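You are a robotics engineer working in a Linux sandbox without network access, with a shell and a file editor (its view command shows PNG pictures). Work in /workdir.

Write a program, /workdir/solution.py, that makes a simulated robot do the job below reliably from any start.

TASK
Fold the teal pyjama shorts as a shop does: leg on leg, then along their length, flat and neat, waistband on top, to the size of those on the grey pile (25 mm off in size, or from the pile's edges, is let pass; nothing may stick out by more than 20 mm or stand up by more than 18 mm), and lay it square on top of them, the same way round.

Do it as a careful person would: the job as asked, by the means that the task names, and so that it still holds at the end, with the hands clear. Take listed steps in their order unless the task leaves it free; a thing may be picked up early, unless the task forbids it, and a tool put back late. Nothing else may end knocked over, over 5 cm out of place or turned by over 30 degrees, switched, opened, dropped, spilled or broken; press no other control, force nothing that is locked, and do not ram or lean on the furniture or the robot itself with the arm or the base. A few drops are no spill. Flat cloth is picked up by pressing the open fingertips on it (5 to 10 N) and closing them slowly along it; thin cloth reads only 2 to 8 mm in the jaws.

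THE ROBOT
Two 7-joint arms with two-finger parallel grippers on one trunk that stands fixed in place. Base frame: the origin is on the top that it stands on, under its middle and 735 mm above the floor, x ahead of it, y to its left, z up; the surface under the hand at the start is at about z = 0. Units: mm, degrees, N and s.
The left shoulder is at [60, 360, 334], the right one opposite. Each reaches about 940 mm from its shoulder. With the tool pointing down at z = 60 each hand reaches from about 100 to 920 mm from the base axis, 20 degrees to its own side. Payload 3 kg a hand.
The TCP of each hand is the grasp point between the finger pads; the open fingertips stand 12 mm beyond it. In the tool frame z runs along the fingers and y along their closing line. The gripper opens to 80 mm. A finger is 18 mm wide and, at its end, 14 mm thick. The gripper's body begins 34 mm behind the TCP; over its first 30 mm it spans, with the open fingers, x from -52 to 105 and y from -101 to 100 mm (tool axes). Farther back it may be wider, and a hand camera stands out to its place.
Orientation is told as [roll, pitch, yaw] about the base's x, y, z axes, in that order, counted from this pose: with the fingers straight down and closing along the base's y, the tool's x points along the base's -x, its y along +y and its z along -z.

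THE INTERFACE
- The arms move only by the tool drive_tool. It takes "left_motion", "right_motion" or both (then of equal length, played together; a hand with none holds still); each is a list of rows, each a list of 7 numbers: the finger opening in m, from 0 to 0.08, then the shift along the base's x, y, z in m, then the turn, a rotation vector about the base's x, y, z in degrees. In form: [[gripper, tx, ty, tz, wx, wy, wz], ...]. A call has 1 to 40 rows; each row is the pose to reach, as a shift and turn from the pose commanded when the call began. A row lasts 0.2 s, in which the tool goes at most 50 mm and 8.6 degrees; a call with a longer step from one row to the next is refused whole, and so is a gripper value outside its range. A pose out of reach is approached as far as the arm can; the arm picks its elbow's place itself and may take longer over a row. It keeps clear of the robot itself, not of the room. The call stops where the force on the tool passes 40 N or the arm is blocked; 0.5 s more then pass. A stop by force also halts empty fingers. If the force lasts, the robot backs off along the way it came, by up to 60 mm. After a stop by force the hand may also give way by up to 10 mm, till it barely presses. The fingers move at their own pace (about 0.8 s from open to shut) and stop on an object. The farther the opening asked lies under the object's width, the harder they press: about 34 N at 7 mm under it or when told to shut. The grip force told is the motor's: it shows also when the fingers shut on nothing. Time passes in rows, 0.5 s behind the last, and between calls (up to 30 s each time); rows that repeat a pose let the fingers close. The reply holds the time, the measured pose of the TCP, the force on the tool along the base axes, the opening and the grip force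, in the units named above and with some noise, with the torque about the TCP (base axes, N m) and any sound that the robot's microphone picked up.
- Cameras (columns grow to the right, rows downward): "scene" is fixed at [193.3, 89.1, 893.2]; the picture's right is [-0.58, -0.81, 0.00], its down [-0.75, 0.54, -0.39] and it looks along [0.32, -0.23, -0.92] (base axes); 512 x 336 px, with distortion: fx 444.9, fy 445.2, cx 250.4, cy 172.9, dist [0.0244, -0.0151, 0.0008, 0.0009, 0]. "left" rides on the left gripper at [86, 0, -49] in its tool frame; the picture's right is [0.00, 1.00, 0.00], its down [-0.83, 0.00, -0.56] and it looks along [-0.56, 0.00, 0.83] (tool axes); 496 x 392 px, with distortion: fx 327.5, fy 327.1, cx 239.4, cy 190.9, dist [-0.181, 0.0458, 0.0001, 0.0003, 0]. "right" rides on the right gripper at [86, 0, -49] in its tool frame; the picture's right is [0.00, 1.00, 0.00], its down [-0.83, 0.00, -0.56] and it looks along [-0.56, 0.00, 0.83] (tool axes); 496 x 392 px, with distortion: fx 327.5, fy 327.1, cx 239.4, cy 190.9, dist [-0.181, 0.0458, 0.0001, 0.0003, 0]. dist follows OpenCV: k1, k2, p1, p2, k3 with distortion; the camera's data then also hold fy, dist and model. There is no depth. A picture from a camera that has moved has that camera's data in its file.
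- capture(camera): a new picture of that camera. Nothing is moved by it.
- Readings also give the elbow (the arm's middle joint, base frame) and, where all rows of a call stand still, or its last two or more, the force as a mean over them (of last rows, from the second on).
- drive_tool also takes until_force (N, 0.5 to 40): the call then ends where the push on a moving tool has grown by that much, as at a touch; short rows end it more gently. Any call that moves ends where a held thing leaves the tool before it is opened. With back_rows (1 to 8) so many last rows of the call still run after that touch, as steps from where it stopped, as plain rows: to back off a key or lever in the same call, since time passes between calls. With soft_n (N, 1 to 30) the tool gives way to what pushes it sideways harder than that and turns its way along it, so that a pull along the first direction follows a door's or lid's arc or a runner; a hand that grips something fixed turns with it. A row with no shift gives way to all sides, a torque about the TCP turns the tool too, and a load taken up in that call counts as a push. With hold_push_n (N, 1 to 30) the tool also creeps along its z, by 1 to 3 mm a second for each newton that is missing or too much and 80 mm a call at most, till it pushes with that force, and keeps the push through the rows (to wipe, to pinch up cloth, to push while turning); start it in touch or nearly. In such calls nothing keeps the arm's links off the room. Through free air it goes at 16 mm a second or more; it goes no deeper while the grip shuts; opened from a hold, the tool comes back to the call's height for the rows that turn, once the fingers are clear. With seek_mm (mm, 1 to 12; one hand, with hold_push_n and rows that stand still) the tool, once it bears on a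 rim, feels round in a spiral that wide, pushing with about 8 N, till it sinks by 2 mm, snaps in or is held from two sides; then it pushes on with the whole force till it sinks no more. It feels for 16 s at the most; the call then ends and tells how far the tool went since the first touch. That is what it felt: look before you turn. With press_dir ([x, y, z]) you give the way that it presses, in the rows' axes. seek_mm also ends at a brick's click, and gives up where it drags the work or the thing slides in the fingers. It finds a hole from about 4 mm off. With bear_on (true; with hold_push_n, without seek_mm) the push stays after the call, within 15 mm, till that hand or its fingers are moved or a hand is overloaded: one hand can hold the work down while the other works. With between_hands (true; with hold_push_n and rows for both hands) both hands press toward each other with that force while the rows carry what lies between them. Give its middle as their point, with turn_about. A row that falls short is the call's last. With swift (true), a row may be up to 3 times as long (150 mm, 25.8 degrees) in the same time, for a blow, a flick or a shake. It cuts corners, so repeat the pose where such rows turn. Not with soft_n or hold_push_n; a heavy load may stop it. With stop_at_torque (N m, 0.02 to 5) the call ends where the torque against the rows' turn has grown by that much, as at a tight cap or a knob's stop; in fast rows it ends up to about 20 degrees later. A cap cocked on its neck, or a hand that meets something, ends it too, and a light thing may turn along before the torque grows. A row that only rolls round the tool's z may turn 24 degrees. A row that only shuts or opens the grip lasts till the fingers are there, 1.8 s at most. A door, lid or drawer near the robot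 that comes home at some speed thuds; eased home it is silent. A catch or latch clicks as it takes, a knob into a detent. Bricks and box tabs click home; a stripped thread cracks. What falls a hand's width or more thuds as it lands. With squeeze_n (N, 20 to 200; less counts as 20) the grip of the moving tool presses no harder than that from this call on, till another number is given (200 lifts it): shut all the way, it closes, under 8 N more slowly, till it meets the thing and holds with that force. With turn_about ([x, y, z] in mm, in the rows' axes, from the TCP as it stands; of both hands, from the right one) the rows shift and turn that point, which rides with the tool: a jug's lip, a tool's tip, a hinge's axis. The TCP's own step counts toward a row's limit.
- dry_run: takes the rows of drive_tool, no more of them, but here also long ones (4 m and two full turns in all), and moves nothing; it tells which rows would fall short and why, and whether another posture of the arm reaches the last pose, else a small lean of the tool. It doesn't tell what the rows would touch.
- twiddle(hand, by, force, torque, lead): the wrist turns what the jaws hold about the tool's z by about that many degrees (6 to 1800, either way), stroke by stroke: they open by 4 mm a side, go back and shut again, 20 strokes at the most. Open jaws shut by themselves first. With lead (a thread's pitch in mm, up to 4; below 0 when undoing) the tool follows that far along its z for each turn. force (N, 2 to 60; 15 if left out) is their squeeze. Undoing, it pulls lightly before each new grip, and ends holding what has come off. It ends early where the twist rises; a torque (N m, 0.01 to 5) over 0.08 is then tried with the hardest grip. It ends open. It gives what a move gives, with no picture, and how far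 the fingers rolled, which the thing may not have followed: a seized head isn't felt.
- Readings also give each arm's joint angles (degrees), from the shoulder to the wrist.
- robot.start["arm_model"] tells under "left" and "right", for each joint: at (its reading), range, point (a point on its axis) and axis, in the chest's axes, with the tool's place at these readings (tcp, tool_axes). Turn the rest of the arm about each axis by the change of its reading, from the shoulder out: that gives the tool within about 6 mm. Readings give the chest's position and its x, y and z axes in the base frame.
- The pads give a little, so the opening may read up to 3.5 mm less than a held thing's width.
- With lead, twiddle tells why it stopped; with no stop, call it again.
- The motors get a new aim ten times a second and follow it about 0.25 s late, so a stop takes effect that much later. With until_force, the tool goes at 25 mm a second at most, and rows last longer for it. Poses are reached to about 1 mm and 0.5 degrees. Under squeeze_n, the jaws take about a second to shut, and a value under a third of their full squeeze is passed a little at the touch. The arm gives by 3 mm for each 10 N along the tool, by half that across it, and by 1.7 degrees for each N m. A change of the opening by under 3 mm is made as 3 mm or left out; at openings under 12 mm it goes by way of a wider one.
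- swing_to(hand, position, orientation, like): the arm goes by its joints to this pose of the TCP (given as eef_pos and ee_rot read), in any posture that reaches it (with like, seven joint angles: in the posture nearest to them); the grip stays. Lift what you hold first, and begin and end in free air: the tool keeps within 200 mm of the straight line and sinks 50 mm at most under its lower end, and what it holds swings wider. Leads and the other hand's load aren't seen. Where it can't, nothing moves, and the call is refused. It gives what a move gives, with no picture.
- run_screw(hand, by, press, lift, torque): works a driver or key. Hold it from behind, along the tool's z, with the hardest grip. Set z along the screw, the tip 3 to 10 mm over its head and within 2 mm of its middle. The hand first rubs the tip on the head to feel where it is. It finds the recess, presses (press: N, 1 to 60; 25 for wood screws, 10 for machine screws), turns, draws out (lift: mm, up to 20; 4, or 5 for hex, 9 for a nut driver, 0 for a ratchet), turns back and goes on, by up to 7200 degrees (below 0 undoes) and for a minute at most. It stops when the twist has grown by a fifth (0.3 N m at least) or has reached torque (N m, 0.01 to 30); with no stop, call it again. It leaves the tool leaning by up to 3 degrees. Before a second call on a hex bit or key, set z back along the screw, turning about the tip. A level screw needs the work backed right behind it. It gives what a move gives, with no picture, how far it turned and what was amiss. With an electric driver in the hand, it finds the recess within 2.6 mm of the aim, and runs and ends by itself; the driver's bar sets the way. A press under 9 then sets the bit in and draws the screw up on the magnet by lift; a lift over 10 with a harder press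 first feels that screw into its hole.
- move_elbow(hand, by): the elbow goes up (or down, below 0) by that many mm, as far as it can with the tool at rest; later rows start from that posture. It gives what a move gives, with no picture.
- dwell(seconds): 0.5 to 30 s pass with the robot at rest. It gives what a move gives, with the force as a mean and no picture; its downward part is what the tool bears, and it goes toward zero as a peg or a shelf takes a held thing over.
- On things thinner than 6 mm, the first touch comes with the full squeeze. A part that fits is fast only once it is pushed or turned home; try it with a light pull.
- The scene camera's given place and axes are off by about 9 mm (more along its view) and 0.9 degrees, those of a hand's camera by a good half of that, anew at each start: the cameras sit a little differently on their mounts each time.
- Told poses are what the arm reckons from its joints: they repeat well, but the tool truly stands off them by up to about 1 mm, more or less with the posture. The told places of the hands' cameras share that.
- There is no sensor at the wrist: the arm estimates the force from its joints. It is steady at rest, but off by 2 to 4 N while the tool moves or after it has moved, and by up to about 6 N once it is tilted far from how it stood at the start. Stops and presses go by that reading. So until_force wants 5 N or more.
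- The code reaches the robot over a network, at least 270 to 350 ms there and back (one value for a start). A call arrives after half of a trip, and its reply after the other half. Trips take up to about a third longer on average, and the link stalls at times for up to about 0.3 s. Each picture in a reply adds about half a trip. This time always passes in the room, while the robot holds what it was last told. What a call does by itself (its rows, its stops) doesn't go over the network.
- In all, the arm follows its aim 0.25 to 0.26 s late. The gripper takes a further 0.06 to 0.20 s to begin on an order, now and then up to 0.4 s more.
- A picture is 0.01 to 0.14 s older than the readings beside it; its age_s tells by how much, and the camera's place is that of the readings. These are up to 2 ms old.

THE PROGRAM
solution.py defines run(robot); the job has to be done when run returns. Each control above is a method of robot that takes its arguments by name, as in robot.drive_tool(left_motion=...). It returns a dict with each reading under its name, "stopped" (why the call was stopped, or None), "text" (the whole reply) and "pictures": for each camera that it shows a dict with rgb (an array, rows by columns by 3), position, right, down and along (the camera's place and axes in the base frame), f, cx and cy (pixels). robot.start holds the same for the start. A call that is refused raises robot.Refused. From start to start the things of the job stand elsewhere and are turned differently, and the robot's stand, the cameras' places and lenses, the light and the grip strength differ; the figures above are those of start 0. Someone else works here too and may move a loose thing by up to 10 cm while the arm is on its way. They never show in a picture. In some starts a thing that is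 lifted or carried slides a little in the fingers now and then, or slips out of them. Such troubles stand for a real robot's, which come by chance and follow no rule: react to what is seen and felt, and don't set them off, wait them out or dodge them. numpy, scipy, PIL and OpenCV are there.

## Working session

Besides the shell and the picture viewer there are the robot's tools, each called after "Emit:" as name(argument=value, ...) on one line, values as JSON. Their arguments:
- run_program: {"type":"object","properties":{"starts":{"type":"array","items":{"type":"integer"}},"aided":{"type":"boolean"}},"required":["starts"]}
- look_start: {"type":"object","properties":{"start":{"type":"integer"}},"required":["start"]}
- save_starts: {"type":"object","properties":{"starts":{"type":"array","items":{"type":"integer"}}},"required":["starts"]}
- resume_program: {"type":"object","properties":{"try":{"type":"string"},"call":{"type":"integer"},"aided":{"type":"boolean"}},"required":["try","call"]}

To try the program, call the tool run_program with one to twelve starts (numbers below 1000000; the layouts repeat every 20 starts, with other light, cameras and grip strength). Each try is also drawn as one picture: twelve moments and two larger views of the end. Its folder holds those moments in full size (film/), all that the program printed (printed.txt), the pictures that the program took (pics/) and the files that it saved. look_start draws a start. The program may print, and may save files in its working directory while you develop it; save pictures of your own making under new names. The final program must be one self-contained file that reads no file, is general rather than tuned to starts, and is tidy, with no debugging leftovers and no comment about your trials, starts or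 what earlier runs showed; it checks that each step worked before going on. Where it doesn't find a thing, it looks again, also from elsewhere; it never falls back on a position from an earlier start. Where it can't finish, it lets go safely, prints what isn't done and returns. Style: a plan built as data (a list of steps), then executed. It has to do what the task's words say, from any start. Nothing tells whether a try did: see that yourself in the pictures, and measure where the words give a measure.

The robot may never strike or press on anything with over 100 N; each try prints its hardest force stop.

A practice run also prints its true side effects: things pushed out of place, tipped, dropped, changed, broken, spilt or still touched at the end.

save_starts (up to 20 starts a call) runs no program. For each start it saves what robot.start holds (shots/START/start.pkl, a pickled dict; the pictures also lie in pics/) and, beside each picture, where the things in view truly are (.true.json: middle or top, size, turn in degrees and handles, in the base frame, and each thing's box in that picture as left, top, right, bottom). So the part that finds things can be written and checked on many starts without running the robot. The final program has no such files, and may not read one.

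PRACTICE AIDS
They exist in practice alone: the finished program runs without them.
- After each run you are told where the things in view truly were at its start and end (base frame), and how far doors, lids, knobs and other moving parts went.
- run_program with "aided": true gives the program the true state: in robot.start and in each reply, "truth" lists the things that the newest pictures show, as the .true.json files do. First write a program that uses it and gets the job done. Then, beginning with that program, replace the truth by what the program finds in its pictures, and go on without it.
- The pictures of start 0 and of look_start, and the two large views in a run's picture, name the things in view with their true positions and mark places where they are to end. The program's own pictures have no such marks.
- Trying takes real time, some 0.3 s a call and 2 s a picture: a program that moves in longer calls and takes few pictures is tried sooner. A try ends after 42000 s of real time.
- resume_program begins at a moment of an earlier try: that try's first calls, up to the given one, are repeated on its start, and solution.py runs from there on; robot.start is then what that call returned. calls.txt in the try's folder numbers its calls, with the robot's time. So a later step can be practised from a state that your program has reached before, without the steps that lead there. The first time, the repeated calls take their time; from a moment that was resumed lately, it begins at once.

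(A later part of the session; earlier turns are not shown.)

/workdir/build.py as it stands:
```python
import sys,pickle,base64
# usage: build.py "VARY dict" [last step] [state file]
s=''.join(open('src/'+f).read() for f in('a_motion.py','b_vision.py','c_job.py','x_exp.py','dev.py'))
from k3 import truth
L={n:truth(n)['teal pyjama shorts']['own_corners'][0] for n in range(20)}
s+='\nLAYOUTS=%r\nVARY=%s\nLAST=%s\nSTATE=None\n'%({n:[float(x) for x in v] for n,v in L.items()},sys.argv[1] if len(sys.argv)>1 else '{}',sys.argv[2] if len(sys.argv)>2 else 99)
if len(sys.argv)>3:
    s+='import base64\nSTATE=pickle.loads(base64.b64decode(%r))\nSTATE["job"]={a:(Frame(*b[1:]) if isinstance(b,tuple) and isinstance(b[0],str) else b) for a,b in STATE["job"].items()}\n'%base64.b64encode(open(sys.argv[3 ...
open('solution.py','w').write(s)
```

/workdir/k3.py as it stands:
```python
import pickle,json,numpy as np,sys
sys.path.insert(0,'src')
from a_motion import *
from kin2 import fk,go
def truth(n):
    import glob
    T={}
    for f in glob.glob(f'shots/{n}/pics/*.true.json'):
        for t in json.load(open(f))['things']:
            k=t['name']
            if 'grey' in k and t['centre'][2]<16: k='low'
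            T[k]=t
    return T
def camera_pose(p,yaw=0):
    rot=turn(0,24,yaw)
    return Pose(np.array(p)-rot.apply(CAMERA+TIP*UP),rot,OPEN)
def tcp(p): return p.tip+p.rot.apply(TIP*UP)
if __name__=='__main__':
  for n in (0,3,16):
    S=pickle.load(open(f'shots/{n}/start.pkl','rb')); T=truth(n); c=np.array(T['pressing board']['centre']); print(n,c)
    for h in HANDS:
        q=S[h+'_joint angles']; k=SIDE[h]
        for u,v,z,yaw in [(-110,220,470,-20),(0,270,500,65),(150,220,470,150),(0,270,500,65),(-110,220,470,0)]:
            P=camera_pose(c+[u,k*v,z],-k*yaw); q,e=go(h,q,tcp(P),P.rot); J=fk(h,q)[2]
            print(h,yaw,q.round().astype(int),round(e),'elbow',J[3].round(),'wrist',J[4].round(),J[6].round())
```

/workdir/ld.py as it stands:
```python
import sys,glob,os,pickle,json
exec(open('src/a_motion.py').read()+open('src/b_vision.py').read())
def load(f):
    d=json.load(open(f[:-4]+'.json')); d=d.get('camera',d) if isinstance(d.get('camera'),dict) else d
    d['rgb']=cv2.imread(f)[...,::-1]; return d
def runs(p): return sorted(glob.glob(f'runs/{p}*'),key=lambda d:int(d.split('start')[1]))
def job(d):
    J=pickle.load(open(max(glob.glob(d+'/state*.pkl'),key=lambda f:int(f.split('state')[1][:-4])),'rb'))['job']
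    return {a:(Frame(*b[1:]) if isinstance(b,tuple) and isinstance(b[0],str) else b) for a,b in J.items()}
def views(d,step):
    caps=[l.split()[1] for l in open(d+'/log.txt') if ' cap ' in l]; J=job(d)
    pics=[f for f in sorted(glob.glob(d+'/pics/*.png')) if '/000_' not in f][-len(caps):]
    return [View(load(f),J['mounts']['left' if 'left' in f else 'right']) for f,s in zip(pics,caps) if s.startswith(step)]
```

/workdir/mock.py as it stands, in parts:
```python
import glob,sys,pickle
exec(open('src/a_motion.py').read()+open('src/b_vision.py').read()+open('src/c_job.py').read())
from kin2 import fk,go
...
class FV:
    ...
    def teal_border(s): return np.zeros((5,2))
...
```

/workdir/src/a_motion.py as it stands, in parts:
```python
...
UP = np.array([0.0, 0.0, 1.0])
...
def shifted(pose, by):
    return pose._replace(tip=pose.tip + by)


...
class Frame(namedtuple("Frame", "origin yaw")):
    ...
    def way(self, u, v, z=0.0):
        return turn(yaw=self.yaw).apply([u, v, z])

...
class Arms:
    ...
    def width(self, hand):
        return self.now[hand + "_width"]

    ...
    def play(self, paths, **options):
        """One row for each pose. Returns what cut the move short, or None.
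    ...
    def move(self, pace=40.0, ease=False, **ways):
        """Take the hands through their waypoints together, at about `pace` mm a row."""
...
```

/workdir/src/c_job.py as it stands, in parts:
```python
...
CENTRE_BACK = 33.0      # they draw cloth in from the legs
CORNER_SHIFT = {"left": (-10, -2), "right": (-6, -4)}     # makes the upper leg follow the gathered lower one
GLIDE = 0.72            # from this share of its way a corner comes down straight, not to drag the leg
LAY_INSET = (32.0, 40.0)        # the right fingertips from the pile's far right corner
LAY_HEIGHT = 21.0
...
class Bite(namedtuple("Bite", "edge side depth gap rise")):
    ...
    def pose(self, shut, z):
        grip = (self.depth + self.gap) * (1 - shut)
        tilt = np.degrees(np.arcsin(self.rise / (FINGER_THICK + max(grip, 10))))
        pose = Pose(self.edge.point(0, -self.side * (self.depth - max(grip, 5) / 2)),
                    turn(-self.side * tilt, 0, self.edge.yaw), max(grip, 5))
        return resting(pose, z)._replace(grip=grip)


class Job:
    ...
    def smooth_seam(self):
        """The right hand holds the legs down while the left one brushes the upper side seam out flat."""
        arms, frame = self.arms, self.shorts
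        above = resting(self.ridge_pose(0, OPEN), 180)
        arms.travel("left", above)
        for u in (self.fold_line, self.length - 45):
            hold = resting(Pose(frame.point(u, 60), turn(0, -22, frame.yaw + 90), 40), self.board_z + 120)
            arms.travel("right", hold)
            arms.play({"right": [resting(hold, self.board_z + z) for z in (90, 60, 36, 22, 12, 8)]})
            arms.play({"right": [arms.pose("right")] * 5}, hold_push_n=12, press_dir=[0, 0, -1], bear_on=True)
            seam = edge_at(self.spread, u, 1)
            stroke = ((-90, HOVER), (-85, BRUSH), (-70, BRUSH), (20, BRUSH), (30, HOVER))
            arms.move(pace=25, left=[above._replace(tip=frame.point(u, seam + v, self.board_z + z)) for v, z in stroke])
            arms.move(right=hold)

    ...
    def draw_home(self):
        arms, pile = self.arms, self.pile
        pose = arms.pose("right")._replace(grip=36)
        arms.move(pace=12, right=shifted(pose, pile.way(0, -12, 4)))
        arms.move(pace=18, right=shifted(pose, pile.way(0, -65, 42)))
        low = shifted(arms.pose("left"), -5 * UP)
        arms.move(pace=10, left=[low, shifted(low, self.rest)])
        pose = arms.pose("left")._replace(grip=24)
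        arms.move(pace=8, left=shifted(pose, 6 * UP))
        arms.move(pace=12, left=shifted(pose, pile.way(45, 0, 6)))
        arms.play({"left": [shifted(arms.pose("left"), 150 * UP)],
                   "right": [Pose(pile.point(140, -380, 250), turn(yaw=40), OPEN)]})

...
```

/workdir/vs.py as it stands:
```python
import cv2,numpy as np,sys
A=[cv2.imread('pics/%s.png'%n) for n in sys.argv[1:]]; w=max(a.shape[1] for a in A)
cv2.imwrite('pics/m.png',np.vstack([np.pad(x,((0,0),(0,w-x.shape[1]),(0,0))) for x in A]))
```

View /workdir/runs/048_start89/film.png

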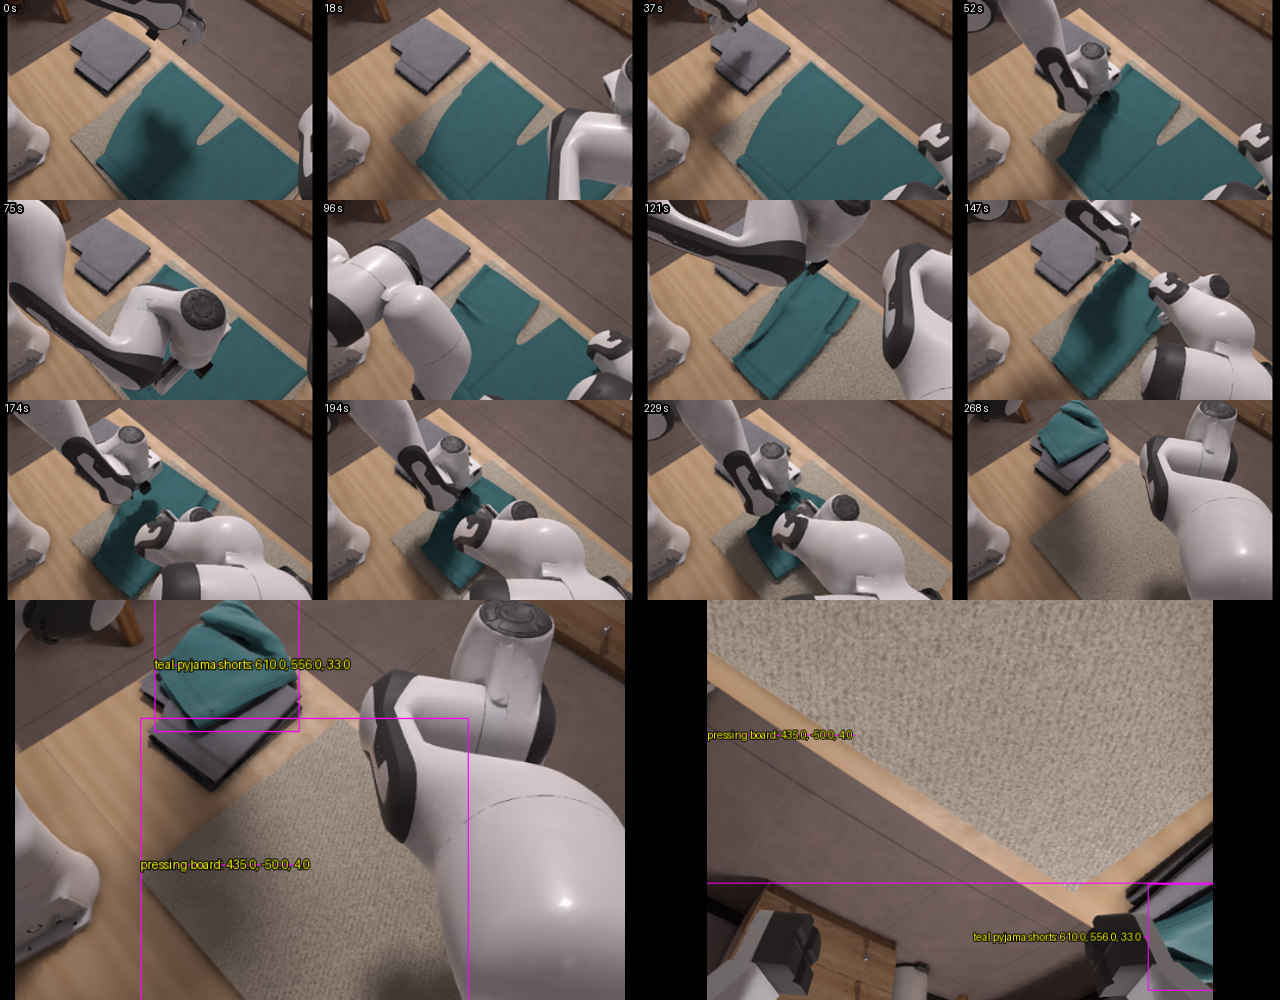

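```bash
cd /workdir && python3 - <<'E'
s=open('src/c_job.py').read()
s=s.replace('GLIDE = 0.72 ','GLIDE = 0.67 ')
s=s.replace('{"left": (-10, -2), "right": (-6, -4)}','{"left": (-10, -3), "right": (-6, -6)}')
s=s.replace('LAY_INSET = (32.0, 40.0)','LAY_INSET = (32.0, 37.0)')
s=s.replace('hold_push_n=12, press','hold_push_n=8, press')
s=s.replace('''        pose = arms.pose("left")._replace(grip=24)
        arms.move(pace=8, left=shifted(pose, 6 * UP))
        arms.move(pace=12, left=shifted(pose, pile.way(45, 0, 6)))
        arms.play({"left": [shifted(arms.pose("left"), 150 * UP)],
''','''        pose = arms.pose("left")._replace(grip=max(24, 3 * arms.width("left")))
        arms.move(pace=8, left=shifted(pose, pose.grip / 4 * UP))
        away = shifted(arms.pose("left"), pile.way(45, 0))
        arms.move(pace=12, left=[away, shifted(away, 40 * UP)._replace(grip=50)])
        arms.play({"left": [shifted(arms.pose("left"), 110 * UP)],
''')
open('src/c_job.py','w').write(s)
E
python3 build.py && python3 mock.py "[0]" | tail -6
```

```text
lay             | l err 0 ey 409 lim j4 12 j6 51 | r err 0 ey 350 lim j2 20 j6 -1
draw_home       | l err 0 ey 429 lim j2 38 j6 73 | r err 0 ey 283 lim j2 22 j6 5
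check_laid      | l err 0 ey 411 lim j2 53 j6 99
pat_edges       | l err 0 ey 390 lim j4 11 j6 9
check_flat      | l err 0 ey 474 lim j4 13 j6 27 | r err 0 ey 283 lim j6 45 j6 12
check_square    | l err 0 ey 467 lim j4 20 j6 53
```

Emit:
run_program(starts=[63,68,69,76,82,84,85,87,93,95,97,99], aided=true)

```text
start 63: the program ran to its end; ended at 332 s after 190 calls; force stops 0; side effects: none; picture: runs/049_start63/film.png
truly, at the start (base frame, mm): teal pyjama shorts middle [416.0, -34.0, 10.0], its own corners (two of the hem, then the upper outer ends) [[656.0, -350.0, 13.0], [652.0, 284.0, 13.0], [173.0, 163.0, 14.0], [176.0, -231.0, 18.0]], the middle of its top edge [174.0, -36.0, 9.0], 100% lying open; pressing board middle [414.0, -34.0, 4.0], turned 90.0 degrees; folded grey shorts middle [467.0, 507.0, 24.0], turned 98.0 degrees; folded grey shorts middle [473.0, 504.0, 8.0], turned 96.0 degrees
truly, at the end (base frame, mm): teal pyjama shorts middle [484.0, 488.0, 41.0], its own corners (two of the hem, then the upper outer ends) [[388.0, 608.0, 33.0], [376.0, 647.0, 27.0], [324.0, 532.0, 34.0], [330.0, 510.0, 48.0]], the middle of its top edge [356.0, 335.0, 35.0], 32% lying open; pressing board middle [414.0, -34.0, 4.0], turned 90.0 degrees; folded grey shorts middle [467.0, 507.0, 24.0], turned 98.0 degrees; folded grey shorts middle [473.0, 504.0, 8.0], turned 96.0 degrees
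The highest place stands up by -3 mm.
Off the pile's near, right, far and left edge: 0, 1, 10, -5 mm. Off its length and width: 10, -5 mm. Sticking out: 14 mm.

start 68: the program ran to its end; ended at 335 s after 192 calls; force stops 0; side effects: none; picture: runs/049_start68/film.png
truly, at the start (base frame, mm): teal pyjama shorts middle [431.0, -106.0, 10.0], its own corners (two of the hem, then the upper outer ends) [[663.0, -428.0, 13.0], [676.0, 206.0, 13.0], [194.0, 97.0, 14.0], [187.0, -296.0, 18.0]], the middle of its top edge [190.0, -102.0, 9.0], 100% lying open; pressing board middle [430.0, -106.0, 4.0], turned 89.0 degrees; folded grey shorts middle [518.0, 451.0, 24.0], turned 89.0 degrees
truly, at the end (base frame, mm): teal pyjama shorts middle [526.0, 434.0, 40.0], its own corners (two of the hem, then the upper outer ends) [[457.0, 597.0, 31.0], [452.0, 616.0, 35.0], [373.0, 493.0, 34.0], [390.0, 497.0, 48.0]], the middle of its top edge [378.0, 301.0, 44.0], 32% lying open; pressing board middle [430.0, -106.0, 4.0], turned 89.0 degrees; folded grey shorts middle [518.0, 451.0, 24.0], turned 89.0 degrees; folded grey shorts middle [526.0, 450.0, 8.0], turned 86.0 degrees
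The highest place stands up by 1 mm.
Off the pile's near, right, far and left edge: -9, 6, 0, 9 mm. Off its length and width: 9, 4 mm. Sticking out: 24 mm.

start 69: the program ran to its end; ended at 320 s after 188 calls; force stops 0; side effects: none; picture: runs/049_start69/film.png
truly, at the start (base frame, mm): teal pyjama shorts middle [437.0, -50.0, 10.0], its own corners (two of the hem, then the upper outer ends) [[679.0, -364.0, 13.0], [671.0, 270.0, 13.0], [193.0, 146.0, 14.0], [199.0, -248.0, 18.0]], the middle of its top edge [195.0, -53.0, 9.0], 100% lying open; folded grey shorts middle [502.0, 503.0, 24.0], turned 98.0 degrees; folded grey shorts middle [508.0, 500.0, 8.0], turned 96.0 degrees; pressing board middle [435.0, -50.0, 4.0], turned 91.0 degrees
truly, at the end (base frame, mm): teal pyjama shorts middle [521.0, 486.0, 40.0], its own corners (two of the hem, then the upper outer ends) [[422.0, 635.0, 33.0], [416.0, 652.0, 34.0], [367.0, 520.0, 35.0], [370.0, 507.0, 48.0]], the middle of its top edge [404.0, 326.0, 38.0], 31% lying open; pressing board middle [435.0, -50.0, 4.0], turned 91.0 degrees; folded grey shorts middle [502.0, 503.0, 24.0], turned 98.0 degrees; folded grey shorts middle [508.0, 500.0, 8.0], turned 96.0 degrees
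The highest place stands up by 5 mm.
Off the pile's near, right, far and left edge: 4, -3, 7, 4 mm. Off its length and width: 3, 7 mm. Sticking out: 17 mm.

start 76: the program ran to its end; ended at 346 s after 197 calls; force stops 0; side effects: none; picture: runs/049_start76/film.png
truly, at the start (base frame, mm): teal pyjama shorts middle [453.0, -169.0, 10.0], its own corners (two of the hem, then the upper outer ends) [[705.0, -476.0, 13.0], [677.0, 158.0, 13.0], [203.0, 18.0, 14.0], [221.0, -375.0, 18.0]], the middle of its top edge [212.0, -180.0, 9.0], 100% lying open; pressing board middle [451.0, -169.0, 4.0], turned 93.0 degrees
truly, at the end (base frame, mm): teal pyjama shorts middle [471.0, 378.0, 41.0], its own corners (two of the hem, then the upper outer ends) [[408.0, 537.0, 33.0], [401.0, 554.0, 40.0], [325.0, 454.0, 35.0], [325.0, 437.0, 48.0]], the middle of its top edge [313.0, 255.0, 36.0], 31% lying open; pressing board middle [451.0, -169.0, 4.0], turned 93.0 degrees; folded grey shorts middle [456.0, 402.0, 24.0], turned 86.0 degrees; folded grey shorts middle [464.0, 397.0, 8.0], turned 83.0 degrees
The highest place stands up by 7 mm.
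Off the pile's near, right, far and left edge: 1, -3, 6, -8 mm. Off its length and width: 5, -4 mm. Sticking out: 11 mm.

start 82: the program ran to its end; ended at 390 s after 240 calls; force stops 0; side effects: none; picture: runs/049_start82/film.png
truly, at the start (base frame, mm): teal pyjama shorts middle [444.0, -61.0, 10.0], its own corners (two of the hem, then the upper outer ends) [[706.0, -359.0, 13.0], [656.0, 274.0, 13.0], [188.0, 118.0, 14.0], [219.0, -274.0, 18.0]], the middle of its top edge [203.0, -80.0, 9.0], 100% lying open; pressing board middle [442.0, -61.0, 4.0], turned 94.0 degrees; folded grey shorts middle [494.0, 517.0, 24.0], turned 98.0 degrees; folded grey shorts middle [501.0, 514.0, 8.0], turned 95.0 degrees
truly, at the end (base frame, mm): teal pyjama shorts middle [510.0, 497.0, 40.0], its own corners (two of the hem, then the upper outer ends) [[423.0, 625.0, 33.0], [407.0, 650.0, 25.0], [352.0, 537.0, 33.0], [358.0, 533.0, 49.0]], the middle of its top edge [382.0, 341.0, 38.0], 32% lying open; pressing board middle [442.0, -61.0, 4.0], turned 94.0 degrees; folded grey shorts middle [494.0, 517.0, 24.0], turned 98.0 degrees; folded grey shorts middle [501.0, 514.0, 8.0], turned 95.0 degrees
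The highest place stands up by 13 mm.
Off the pile's near, right, far and left edge: 1, 4, 6, -12 mm. Off its length and width: 5, -16 mm. Sticking out: 15 mm.

start 84: the program ran to its end; ended at 325 s after 186 calls; force stops 0; side effects: none; picture: runs/049_start84/film.png
truly, at the start (base frame, mm): teal pyjama shorts middle [428.0, -50.0, 10.0], its own corners (two of the hem, then the upper outer ends) [[658.0, -372.0, 13.0], [673.0, 262.0, 13.0], [191.0, 154.0, 14.0], [182.0, -239.0, 18.0]], the middle of its top edge [186.0, -44.0, 9.0], 100% lying open; pressing board middle [426.0, -50.0, 4.0], turned 89.0 degrees; folded grey shorts middle [517.0, 492.0, 24.0], turned 89.0 degrees; folded grey shorts middle [526.0, 491.0, 8.0], turned 86.0 degrees
truly, at the end (base frame, mm): teal pyjama shorts middle [532.0, 474.0, 41.0], its own corners (two of the hem, then the upper outer ends) [[460.0, 619.0, 34.0], [467.0, 654.0, 30.0], [383.0, 539.0, 34.0], [392.0, 528.0, 48.0]], the middle of its top edge [381.0, 340.0, 37.0], 31% lying open; pressing board middle [426.0, -50.0, 4.0], turned 89.0 degrees; folded grey shorts middle [517.0, 492.0, 24.0], turned 89.0 degrees; folded grey shorts middle [526.0, 491.0, 8.0], turned 86.0 degrees
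The highest place stands up by 2 mm.
Off the pile's near, right, far and left edge: 2, 3, 5, 8 mm. Off its length and width: 3, 5 mm. Sticking out: 10 mm.

start 85: the program ran to its end; ended at 325 s after 190 calls; force stops 0; side effects: none; picture: runs/049_start85/film.png
truly, at the start (base frame, mm): teal pyjama shorts middle [468.0, -31.0, 10.0], its own corners (two of the hem, then the upper outer ends) [[708.0, -347.0, 13.0], [704.0, 287.0, 13.0], [226.0, 166.0, 14.0], [228.0, -227.0, 18.0]], the middle of its top edge [226.0, -32.0, 9.0], 100% lying open; pressing board middle [466.0, -31.0, 4.0], turned 90.0 degrees; folded grey shorts middle [514.0, 519.0, 24.0], turned 94.0 degrees; folded grey shorts middle [521.0, 519.0, 8.0], turned 92.0 degrees
truly, at the end (base frame, mm): teal pyjama shorts middle [528.0, 502.0, 41.0], its own corners (two of the hem, then the upper outer ends) [[442.0, 653.0, 33.0], [426.0, 663.0, 26.0], [379.0, 555.0, 34.0], [387.0, 555.0, 48.0]], the middle of its top edge [393.0, 359.0, 42.0], 31% lying open; pressing board middle [466.0, -31.0, 4.0], turned 90.0 degrees; folded grey shorts middle [514.0, 519.0, 24.0], turned 94.0 degrees; folded grey shorts middle [521.0, 519.0, 8.0], turned 92.0 degrees
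The highest place stands up by 10 mm.
Off the pile's near, right, far and left edge: 3, 8, 6, -6 mm. Off its length and width: 3, -14 mm. Sticking out: 28 mm.

start 87: the program ran to its end; ended at 335 s after 190 calls; force stops 0; side effects: none; picture: runs/049_start87/film.png
truly, at the start (base frame, mm): teal pyjama shorts middle [422.0, -32.0, 10.0], its own corners (two of the hem, then the upper outer ends) [[659.0, -350.0, 13.0], [662.0, 285.0, 13.0], [182.0, 168.0, 14.0], [181.0, -226.0, 18.0]], the middle of its top edge [181.0, -31.0, 9.0], 100% lying open; pressing board middle [421.0, -32.0, 4.0], turned 90.0 degrees; folded grey shorts middle [493.0, 493.0, 24.0], turned 91.0 degrees; folded grey shorts middle [501.0, 496.0, 8.0], turned 89.0 degrees
truly, at the end (base frame, mm): teal pyjama shorts middle [502.0, 481.0, 41.0], its own corners (two of the hem, then the upper outer ends) [[433.0, 627.0, 33.0], [429.0, 664.0, 26.0], [356.0, 537.0, 34.0], [363.0, 528.0, 51.0]], the middle of its top edge [365.0, 339.0, 38.0], 31% lying open; pressing board middle [421.0, -32.0, 4.0], turned 90.0 degrees; folded grey shorts middle [493.0, 493.0, 24.0], turned 91.0 degrees; folded grey shorts middle [501.0, 496.0, 8.0], turned 89.0 degrees
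The highest place stands up by 1 mm.
Off the pile's near, right, far and left edge: 1, 8, -4, 13 mm. Off its length and width: -5, 5 mm. Sticking out: 18 mm.

start 93: the program ran to its end; ended at 333 s after 191 calls; force stops 0; side effects: none; picture: runs/049_start93/film.png
truly, at the start (base frame, mm): teal pyjama shorts middle [444.0, -90.0, 10.0], its own corners (two of the hem, then the upper outer ends) [[706.0, -388.0, 13.0], [658.0, 245.0, 13.0], [189.0, 90.0, 14.0], [219.0, -302.0, 18.0]], the middle of its top edge [203.0, -108.0, 9.0], 100% lying open; pressing board middle [443.0, -90.0, 4.0], turned 94.0 degrees; folded grey shorts middle [458.0, 459.0, 24.0], turned 95.0 degrees; folded grey shorts middle [465.0, 458.0, 8.0], turned 93.0 degrees
truly, at the end (base frame, mm): teal pyjama shorts middle [477.0, 438.0, 40.0], its own corners (two of the hem, then the upper outer ends) [[382.0, 578.0, 33.0], [376.0, 595.0, 35.0], [319.0, 486.0, 34.0], [327.0, 488.0, 47.0]], the middle of its top edge [340.0, 292.0, 43.0], 32% lying open; pressing board middle [443.0, -90.0, 4.0], turned 94.0 degrees; folded grey shorts middle [458.0, 459.0, 24.0], turned 95.0 degrees; folded grey shorts middle [465.0, 458.0, 8.0], turned 93.0 degrees
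The highest place stands up by -0 mm.
Off the pile's near, right, far and left edge: 1, 5, 9, -12 mm. Off its length and width: 8, -17 mm. Sticking out: 13 mm.

start 95: the program ran to its end; ended at 350 s after 199 calls; force stops 0; side effects: none; picture: runs/049_start95/film.png
truly, at the start (base frame, mm): teal pyjama shorts middle [424.0, -37.0, 10.0], its own corners (two of the hem, then the upper outer ends) [[662.0, -354.0, 13.0], [662.0, 280.0, 13.0], [182.0, 161.0, 14.0], [183.0, -232.0, 18.0]], the middle of its top edge [182.0, -37.0, 9.0], 100% lying open; pressing board middle [422.0, -37.0, 4.0], turned 90.0 degrees; folded grey shorts middle [483.0, 513.0, 24.0], turned 94.0 degrees; folded grey shorts middle [490.0, 513.0, 8.0], turned 92.0 degrees
truly, at the end (base frame, mm): teal pyjama shorts middle [505.0, 498.0, 40.0], its own corners (two of the hem, then the upper outer ends) [[469.0, 661.0, 34.0], [414.0, 651.0, 34.0], [349.0, 556.0, 34.0], [357.0, 554.0, 48.0]], the middle of its top edge [352.0, 359.0, 39.0], 33% lying open; pressing board middle [422.0, -37.0, 4.0], turned 90.0 degrees; folded grey shorts middle [483.0, 513.0, 24.0], turned 94.0 degrees; folded grey shorts middle [490.0, 513.0, 8.0], turned 92.0 degrees
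The highest place stands up by 5 mm.
Off the pile's near, right, far and left edge: -2, 6, 21, -1 mm. Off its length and width: 23, -7 mm. Sticking out: 23 mm.

start 97: the program ran to its end; ended at 329 s after 187 calls; force stops 0; side effects: none; picture: runs/049_start97/film.png
truly, at the start (base frame, mm): teal pyjama shorts middle [453.0, -67.0, 10.0], its own corners (two of the hem, then the upper outer ends) [[672.0, -398.0, 13.0], [708.0, 236.0, 13.0], [223.0, 145.0, 14.0], [201.0, -248.0, 18.0]], the middle of its top edge [211.0, -54.0, 9.0], 100% lying open; pressing board middle [451.0, -67.0, 4.0], turned 87.0 degrees; folded grey shorts middle [490.0, 498.0, 24.0], turned 100.0 degrees; folded grey shorts middle [496.0, 494.0, 8.0], turned 97.0 degrees
truly, at the end (base frame, mm): teal pyjama shorts middle [509.0, 486.0, 40.0], its own corners (two of the hem, then the upper outer ends) [[421.0, 624.0, 33.0], [411.0, 655.0, 30.0], [354.0, 531.0, 34.0], [357.0, 510.0, 46.0]], the middle of its top edge [382.0, 334.0, 34.0], 32% lying open; pressing board middle [451.0, -67.0, 4.0], turned 87.0 degrees; folded grey shorts middle [490.0, 498.0, 24.0], turned 100.0 degrees; folded grey shorts middle [496.0, 494.0, 8.0], turned 97.0 degrees
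The highest place stands up by 8 mm.
Off the pile's near, right, far and left edge: 3, 9, 5, 11 mm. Off its length and width: 1, 2 mm. Sticking out: 13 mm.

start 99: the program ran to its end; ended at 358 s after 211 calls; force stops 1, the hardest at 40 N; side effects: none; picture: runs/049_start99/film.png
truly, at the start (base frame, mm): teal pyjama shorts middle [446.0, -43.0, 10.0], its own corners (two of the hem, then the upper outer ends) [[691.0, -355.0, 13.0], [677.0, 279.0, 13.0], [201.0, 150.0, 14.0], [210.0, -243.0, 18.0]], the middle of its top edge [205.0, -48.0, 9.0], 100% lying open; pressing board middle [444.0, -43.0, 4.0], turned 91.0 degrees; folded grey shorts middle [465.0, 494.0, 24.0], turned 84.0 degrees; folded grey shorts middle [472.0, 488.0, 8.0], turned 82.0 degrees
truly, at the end (base frame, mm): teal pyjama shorts middle [478.0, 477.0, 41.0], its own corners (two of the hem, then the upper outer ends) [[424.0, 636.0, 33.0], [420.0, 661.0, 32.0], [334.0, 548.0, 34.0], [343.0, 546.0, 50.0]], the middle of its top edge [321.0, 352.0, 41.0], 31% lying open; pressing board middle [444.0, -43.0, 4.0], turned 91.0 degrees; folded grey shorts middle [465.0, 494.0, 24.0], turned 84.0 degrees; folded grey shorts middle [472.0, 488.0, 8.0], turned 82.0 degrees
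The highest place stands up by 12 mm.
Off the pile's near, right, far and left edge: 3, 3, 4, 7 mm. Off its length and width: 1, 4 mm. Sticking out: 16 mm.
```

```bash
cd /workdir && for d in runs/049_*; do echo "${d#*start} $(cat $d/out.txt | tr -d '\n' | sed -E "s/REACH[^)]{0,110}/R /g; s/EXC.*//; s/nip [0-9.]+ sc [0-9. ]+o/o/" | cut -c1-330)"; done; Z=0.55 python3 top.py check_half 0; cp pics/m.png pics/m1.png; Z=.62 python3 fin.py 049; python3 vs.py m1 m
```

```text
63  o 463,304 -8,173 half 84 464,304 447,326 8,204 -7,178 a0.48  sc 7.5 nip 8.0 up take 102 7.5 3.8 D32 peak 45 u148/63 c 73,270 66,310 -1,203 2,181 n 5,4
68  o 468,313 -7,181 half 85 469,313 444,325 0,201 -7,182 a0.49  sc 5.4 nip 4.8 up take 103 4.6 4.9 D32 peak 48 u230/57 c 72,303 66,322 -9,197 8,201 n 2,5 
69  o 461,319 -8,181 half 80 461,325 443,324 8,203 -8,184 a0.48  sc 4.1 nip 6.2 up take 98 6.2 3.8 D48 peak 53 u264/60 c 74,300 71,318 5,193 6,180 n 16,-4
76  o 463,319 -9,184 half 90 461,321 444,326 9,205 -8,184 a0.48  sc 4.0 nip 5.2 up take 108 5.2 3.8 D32 peak 54 u265/58 c 79,289 70,305 3,199 5,182 n 9,-0
82  nip 3.0 sc 8.2 2.3  R 4 461,313 445,326 10,205 -5,182 a0.47  sc 4.3 nip 10.6 up take 102 5.6 4.0 D48 peak 62 u260/63 peak 61 u257/61 peak 60 u260/62 c 81,277 68,304 -1,199 5,195 n 4,1
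84  nip 2.9 sc 8.8 7.7  R 0 465,308 445,327 9,205 -7,177 a0.48  sc 6.4 nip 7.9 up take 98 6.8 4.0 D32 peak 49 u242/63 c 75,284 81,319 1,201 11,190 n 7,2
85  o 468,314 -6,182 half 81 469,313 459,324 8,203 -5,182 a0.48  sc 11.9 nip 5.1 up take 99 4.8 11.6 D48 peak 58 u238/62 c 72,296 56,307 4,202 12,201 n 8,5 
87  o 466,300 -6,174 half 84 467,301 448,327 8,203 -5,180 a0.48  sc 9.9 nip 5.1 up take 102 4.8 7.5 D32 peak 48 u207/56 c 81,293 77,330 3,204 9,195 n 9,6
93  o 463,315 -7,182 half 85 461,322 442,327 7,204 -7,184 a0.48  sc 3.9 nip 6.7 up take 103 6.4 3.7 D32 peak 48 u231/53 c 71,285 67,302 1,198 9,200 n 6,3
95  o 463,308 -8,179 half 83 462,310 445,327 7,203 -6,181 a0.48  sc 4.6 nip 10.0 DOWN nip 6.8 up take 110 6.3 4.3 D32 peak 53 u252/56 c 133,308 78,302 7,211 15,208 n -2,14 
97  o 464,310 -10,176 half 80 464,310 444,325 9,205 -9,177 a0.48  sc 7.9 nip 7.9 up take 98 7.4 7.6 D40 peak 55 u265/59 c 90,295 86,327 9,214 9,193 n 4,15
99  o 460,312 -5,179 half 82 465,312 447,328 9,203 -3,179 a0.48  sc 4.6 nip 5.2 up take 100 5.2 4.1 D32 peak 62 u260/61 peak 59 u257/59 c 82,296 75,320 2,198 12,197 n 12,2
```

View /workdir/pics/m.png

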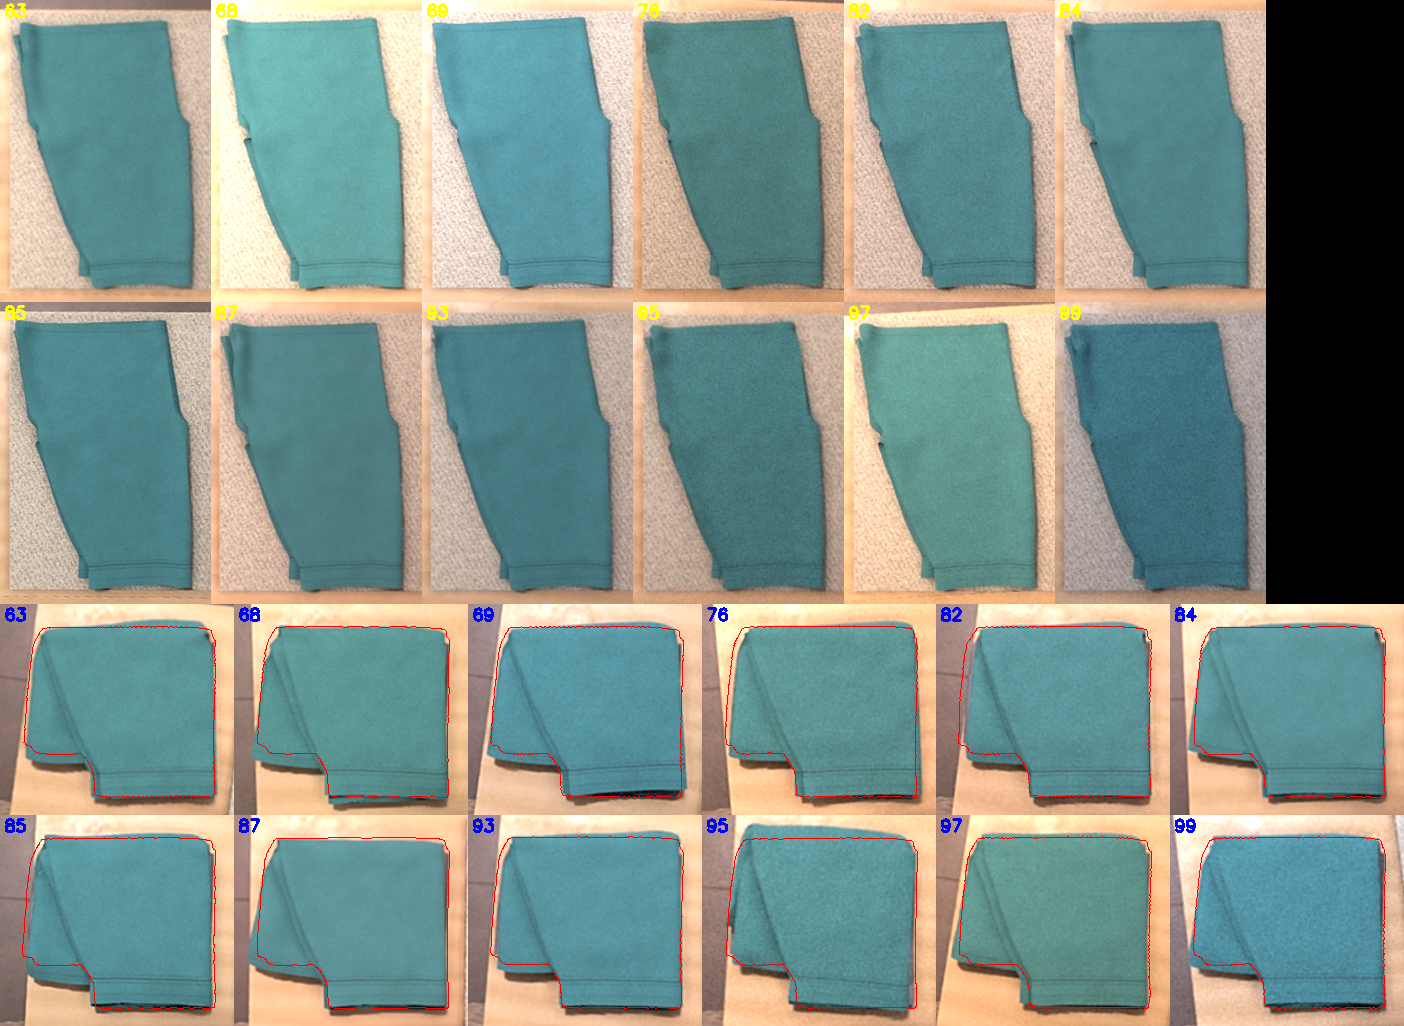

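```bash
cd /workdir && cat side.sh crop.py; python3 - <<'E'
exec(open('ld.py').read())
ims=[]
for n in (63,84,85,82,69,99):
    vs=views(f'runs/049_start{n}','check_flat')[-2:]
    for v in vs:
        m=np.clip(v.rgb[...,::-1]*1.3,0,255).astype('u1').copy(); cv2.polylines(m,[v.teal_border()],True,(0,0,255),1)
        ims.append(cv2.putText(m[150:250].copy(),str(n),(4,16),0,.55,(0,255,255),2))
a=np.vstack([np.hstack(ims[i:i+2]) for i in range(0,12,2)])
vs=views('runs/049_start95','take')[2:4]
b=np.vstack([np.clip(v.rgb[:300,:,::-1]*1.2,0,255).astype('u1') for v in vs])
cv2.imwrite('pics/m.png',np.hstack([a,b]))
E
```

```text
cd /workdir; F=-1 python3 crop.py $1 "${2:-check_flat:-1}" 250 320 30 410 ${3:-3}; python3 -c "
import cv2;m=cv2.imread('pics/m.png');cv2.imwrite('pics/m.png',cv2.resize(m,None,fx=1.3,fy=1.6,interpolation=cv2.INTER_CUBIC))"
# usage: crop.py "batch_start,..." "step:idx,..." y0 y1 x0 x1 cols
import sys,glob,cv2,numpy as np
import os; F=int(os.environ.get("F",1)); y0,y1,x0,x1,cols=map(int,sys.argv[3:8]); ims=[]
ds=[d for r in sys.argv[1].split(',') for d in sorted(glob.glob('runs/'+(r.replace('_','_start') if '_' in r else r+'_*')),key=lambda d:int(d.split('start')[1]))]
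for d in ds:
    caps=[l.split()[1] for l in open(d+'/log.txt') if ' cap ' in l]
    pics=[f for f in sorted(glob.glob(d+'/pics/*.png')) if '/000_' not in f][-len(caps):]
    for st,i in [x.split(':') for x in sys.argv[2].split(',')]:
        c=[f for f,n in zip(pics,caps) if n.startswith(st)]
        try: m=(255*(cv2.imread(c[int(i)])[y0:y1,x0:x1][::F,::F]/255.)**0.7).astype("u1").copy()
        except IndexError: m=np.zeros((y1-y0,x1-x0,3),'u1')
        ims.append(cv2.putText(m,d[5:].replace('start','')+' '+st,(3,12),0,.42,(0,0,255),1))
while len(ims)%cols: ims.append(ims[0]*0)
m=np.vstack([np.hstack(ims[i:i+cols]) for i in range(0,len(ims),cols)]); s=min(1,1500/m.shape[1])
cv2.imwrite('pics/m.png',cv2.resize(m,None,fx=s,fy=s,interpolation=cv2.INTER_AREA))
```

View /workdir/pics/m.png

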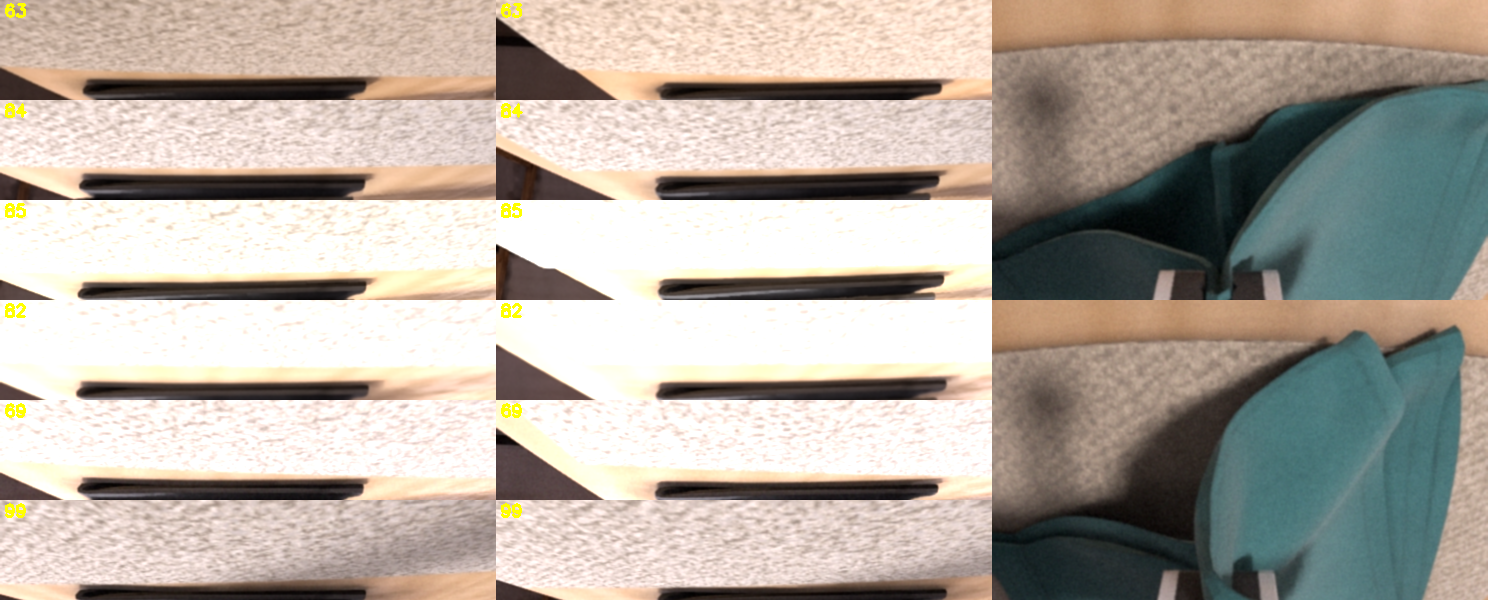

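```bash
cd /workdir && cat > sv.py <<'E'
exec(open('ld.py').read())
ims=[]
for n in sys.argv[2].split(','):
    for v in views(f'runs/{sys.argv[1]}_start{n}','check_flat')[-2:]:
        m=(255*(v.rgb[...,::-1]/255)**.7).astype('u1').copy(); m=cv2.resize(m,None,fx=2,fy=2,interpolation=cv2.INTER_CUBIC); cv2.polylines(m,[2*v.teal_border()],True,(0,0,255),1)
        ims.append(cv2.putText(m[490:640,90:840][::-1,::-1].copy(),str(n),(4,16),0,.55,(0,255,255),2))
cv2.imwrite('pics/m.png',np.vstack([np.hstack(ims[i:i+2]) for i in range(0,len(ims),2)]))
E
python3 sv.py 049 63,84,85,82,69,99
```

```text
(no output)
```

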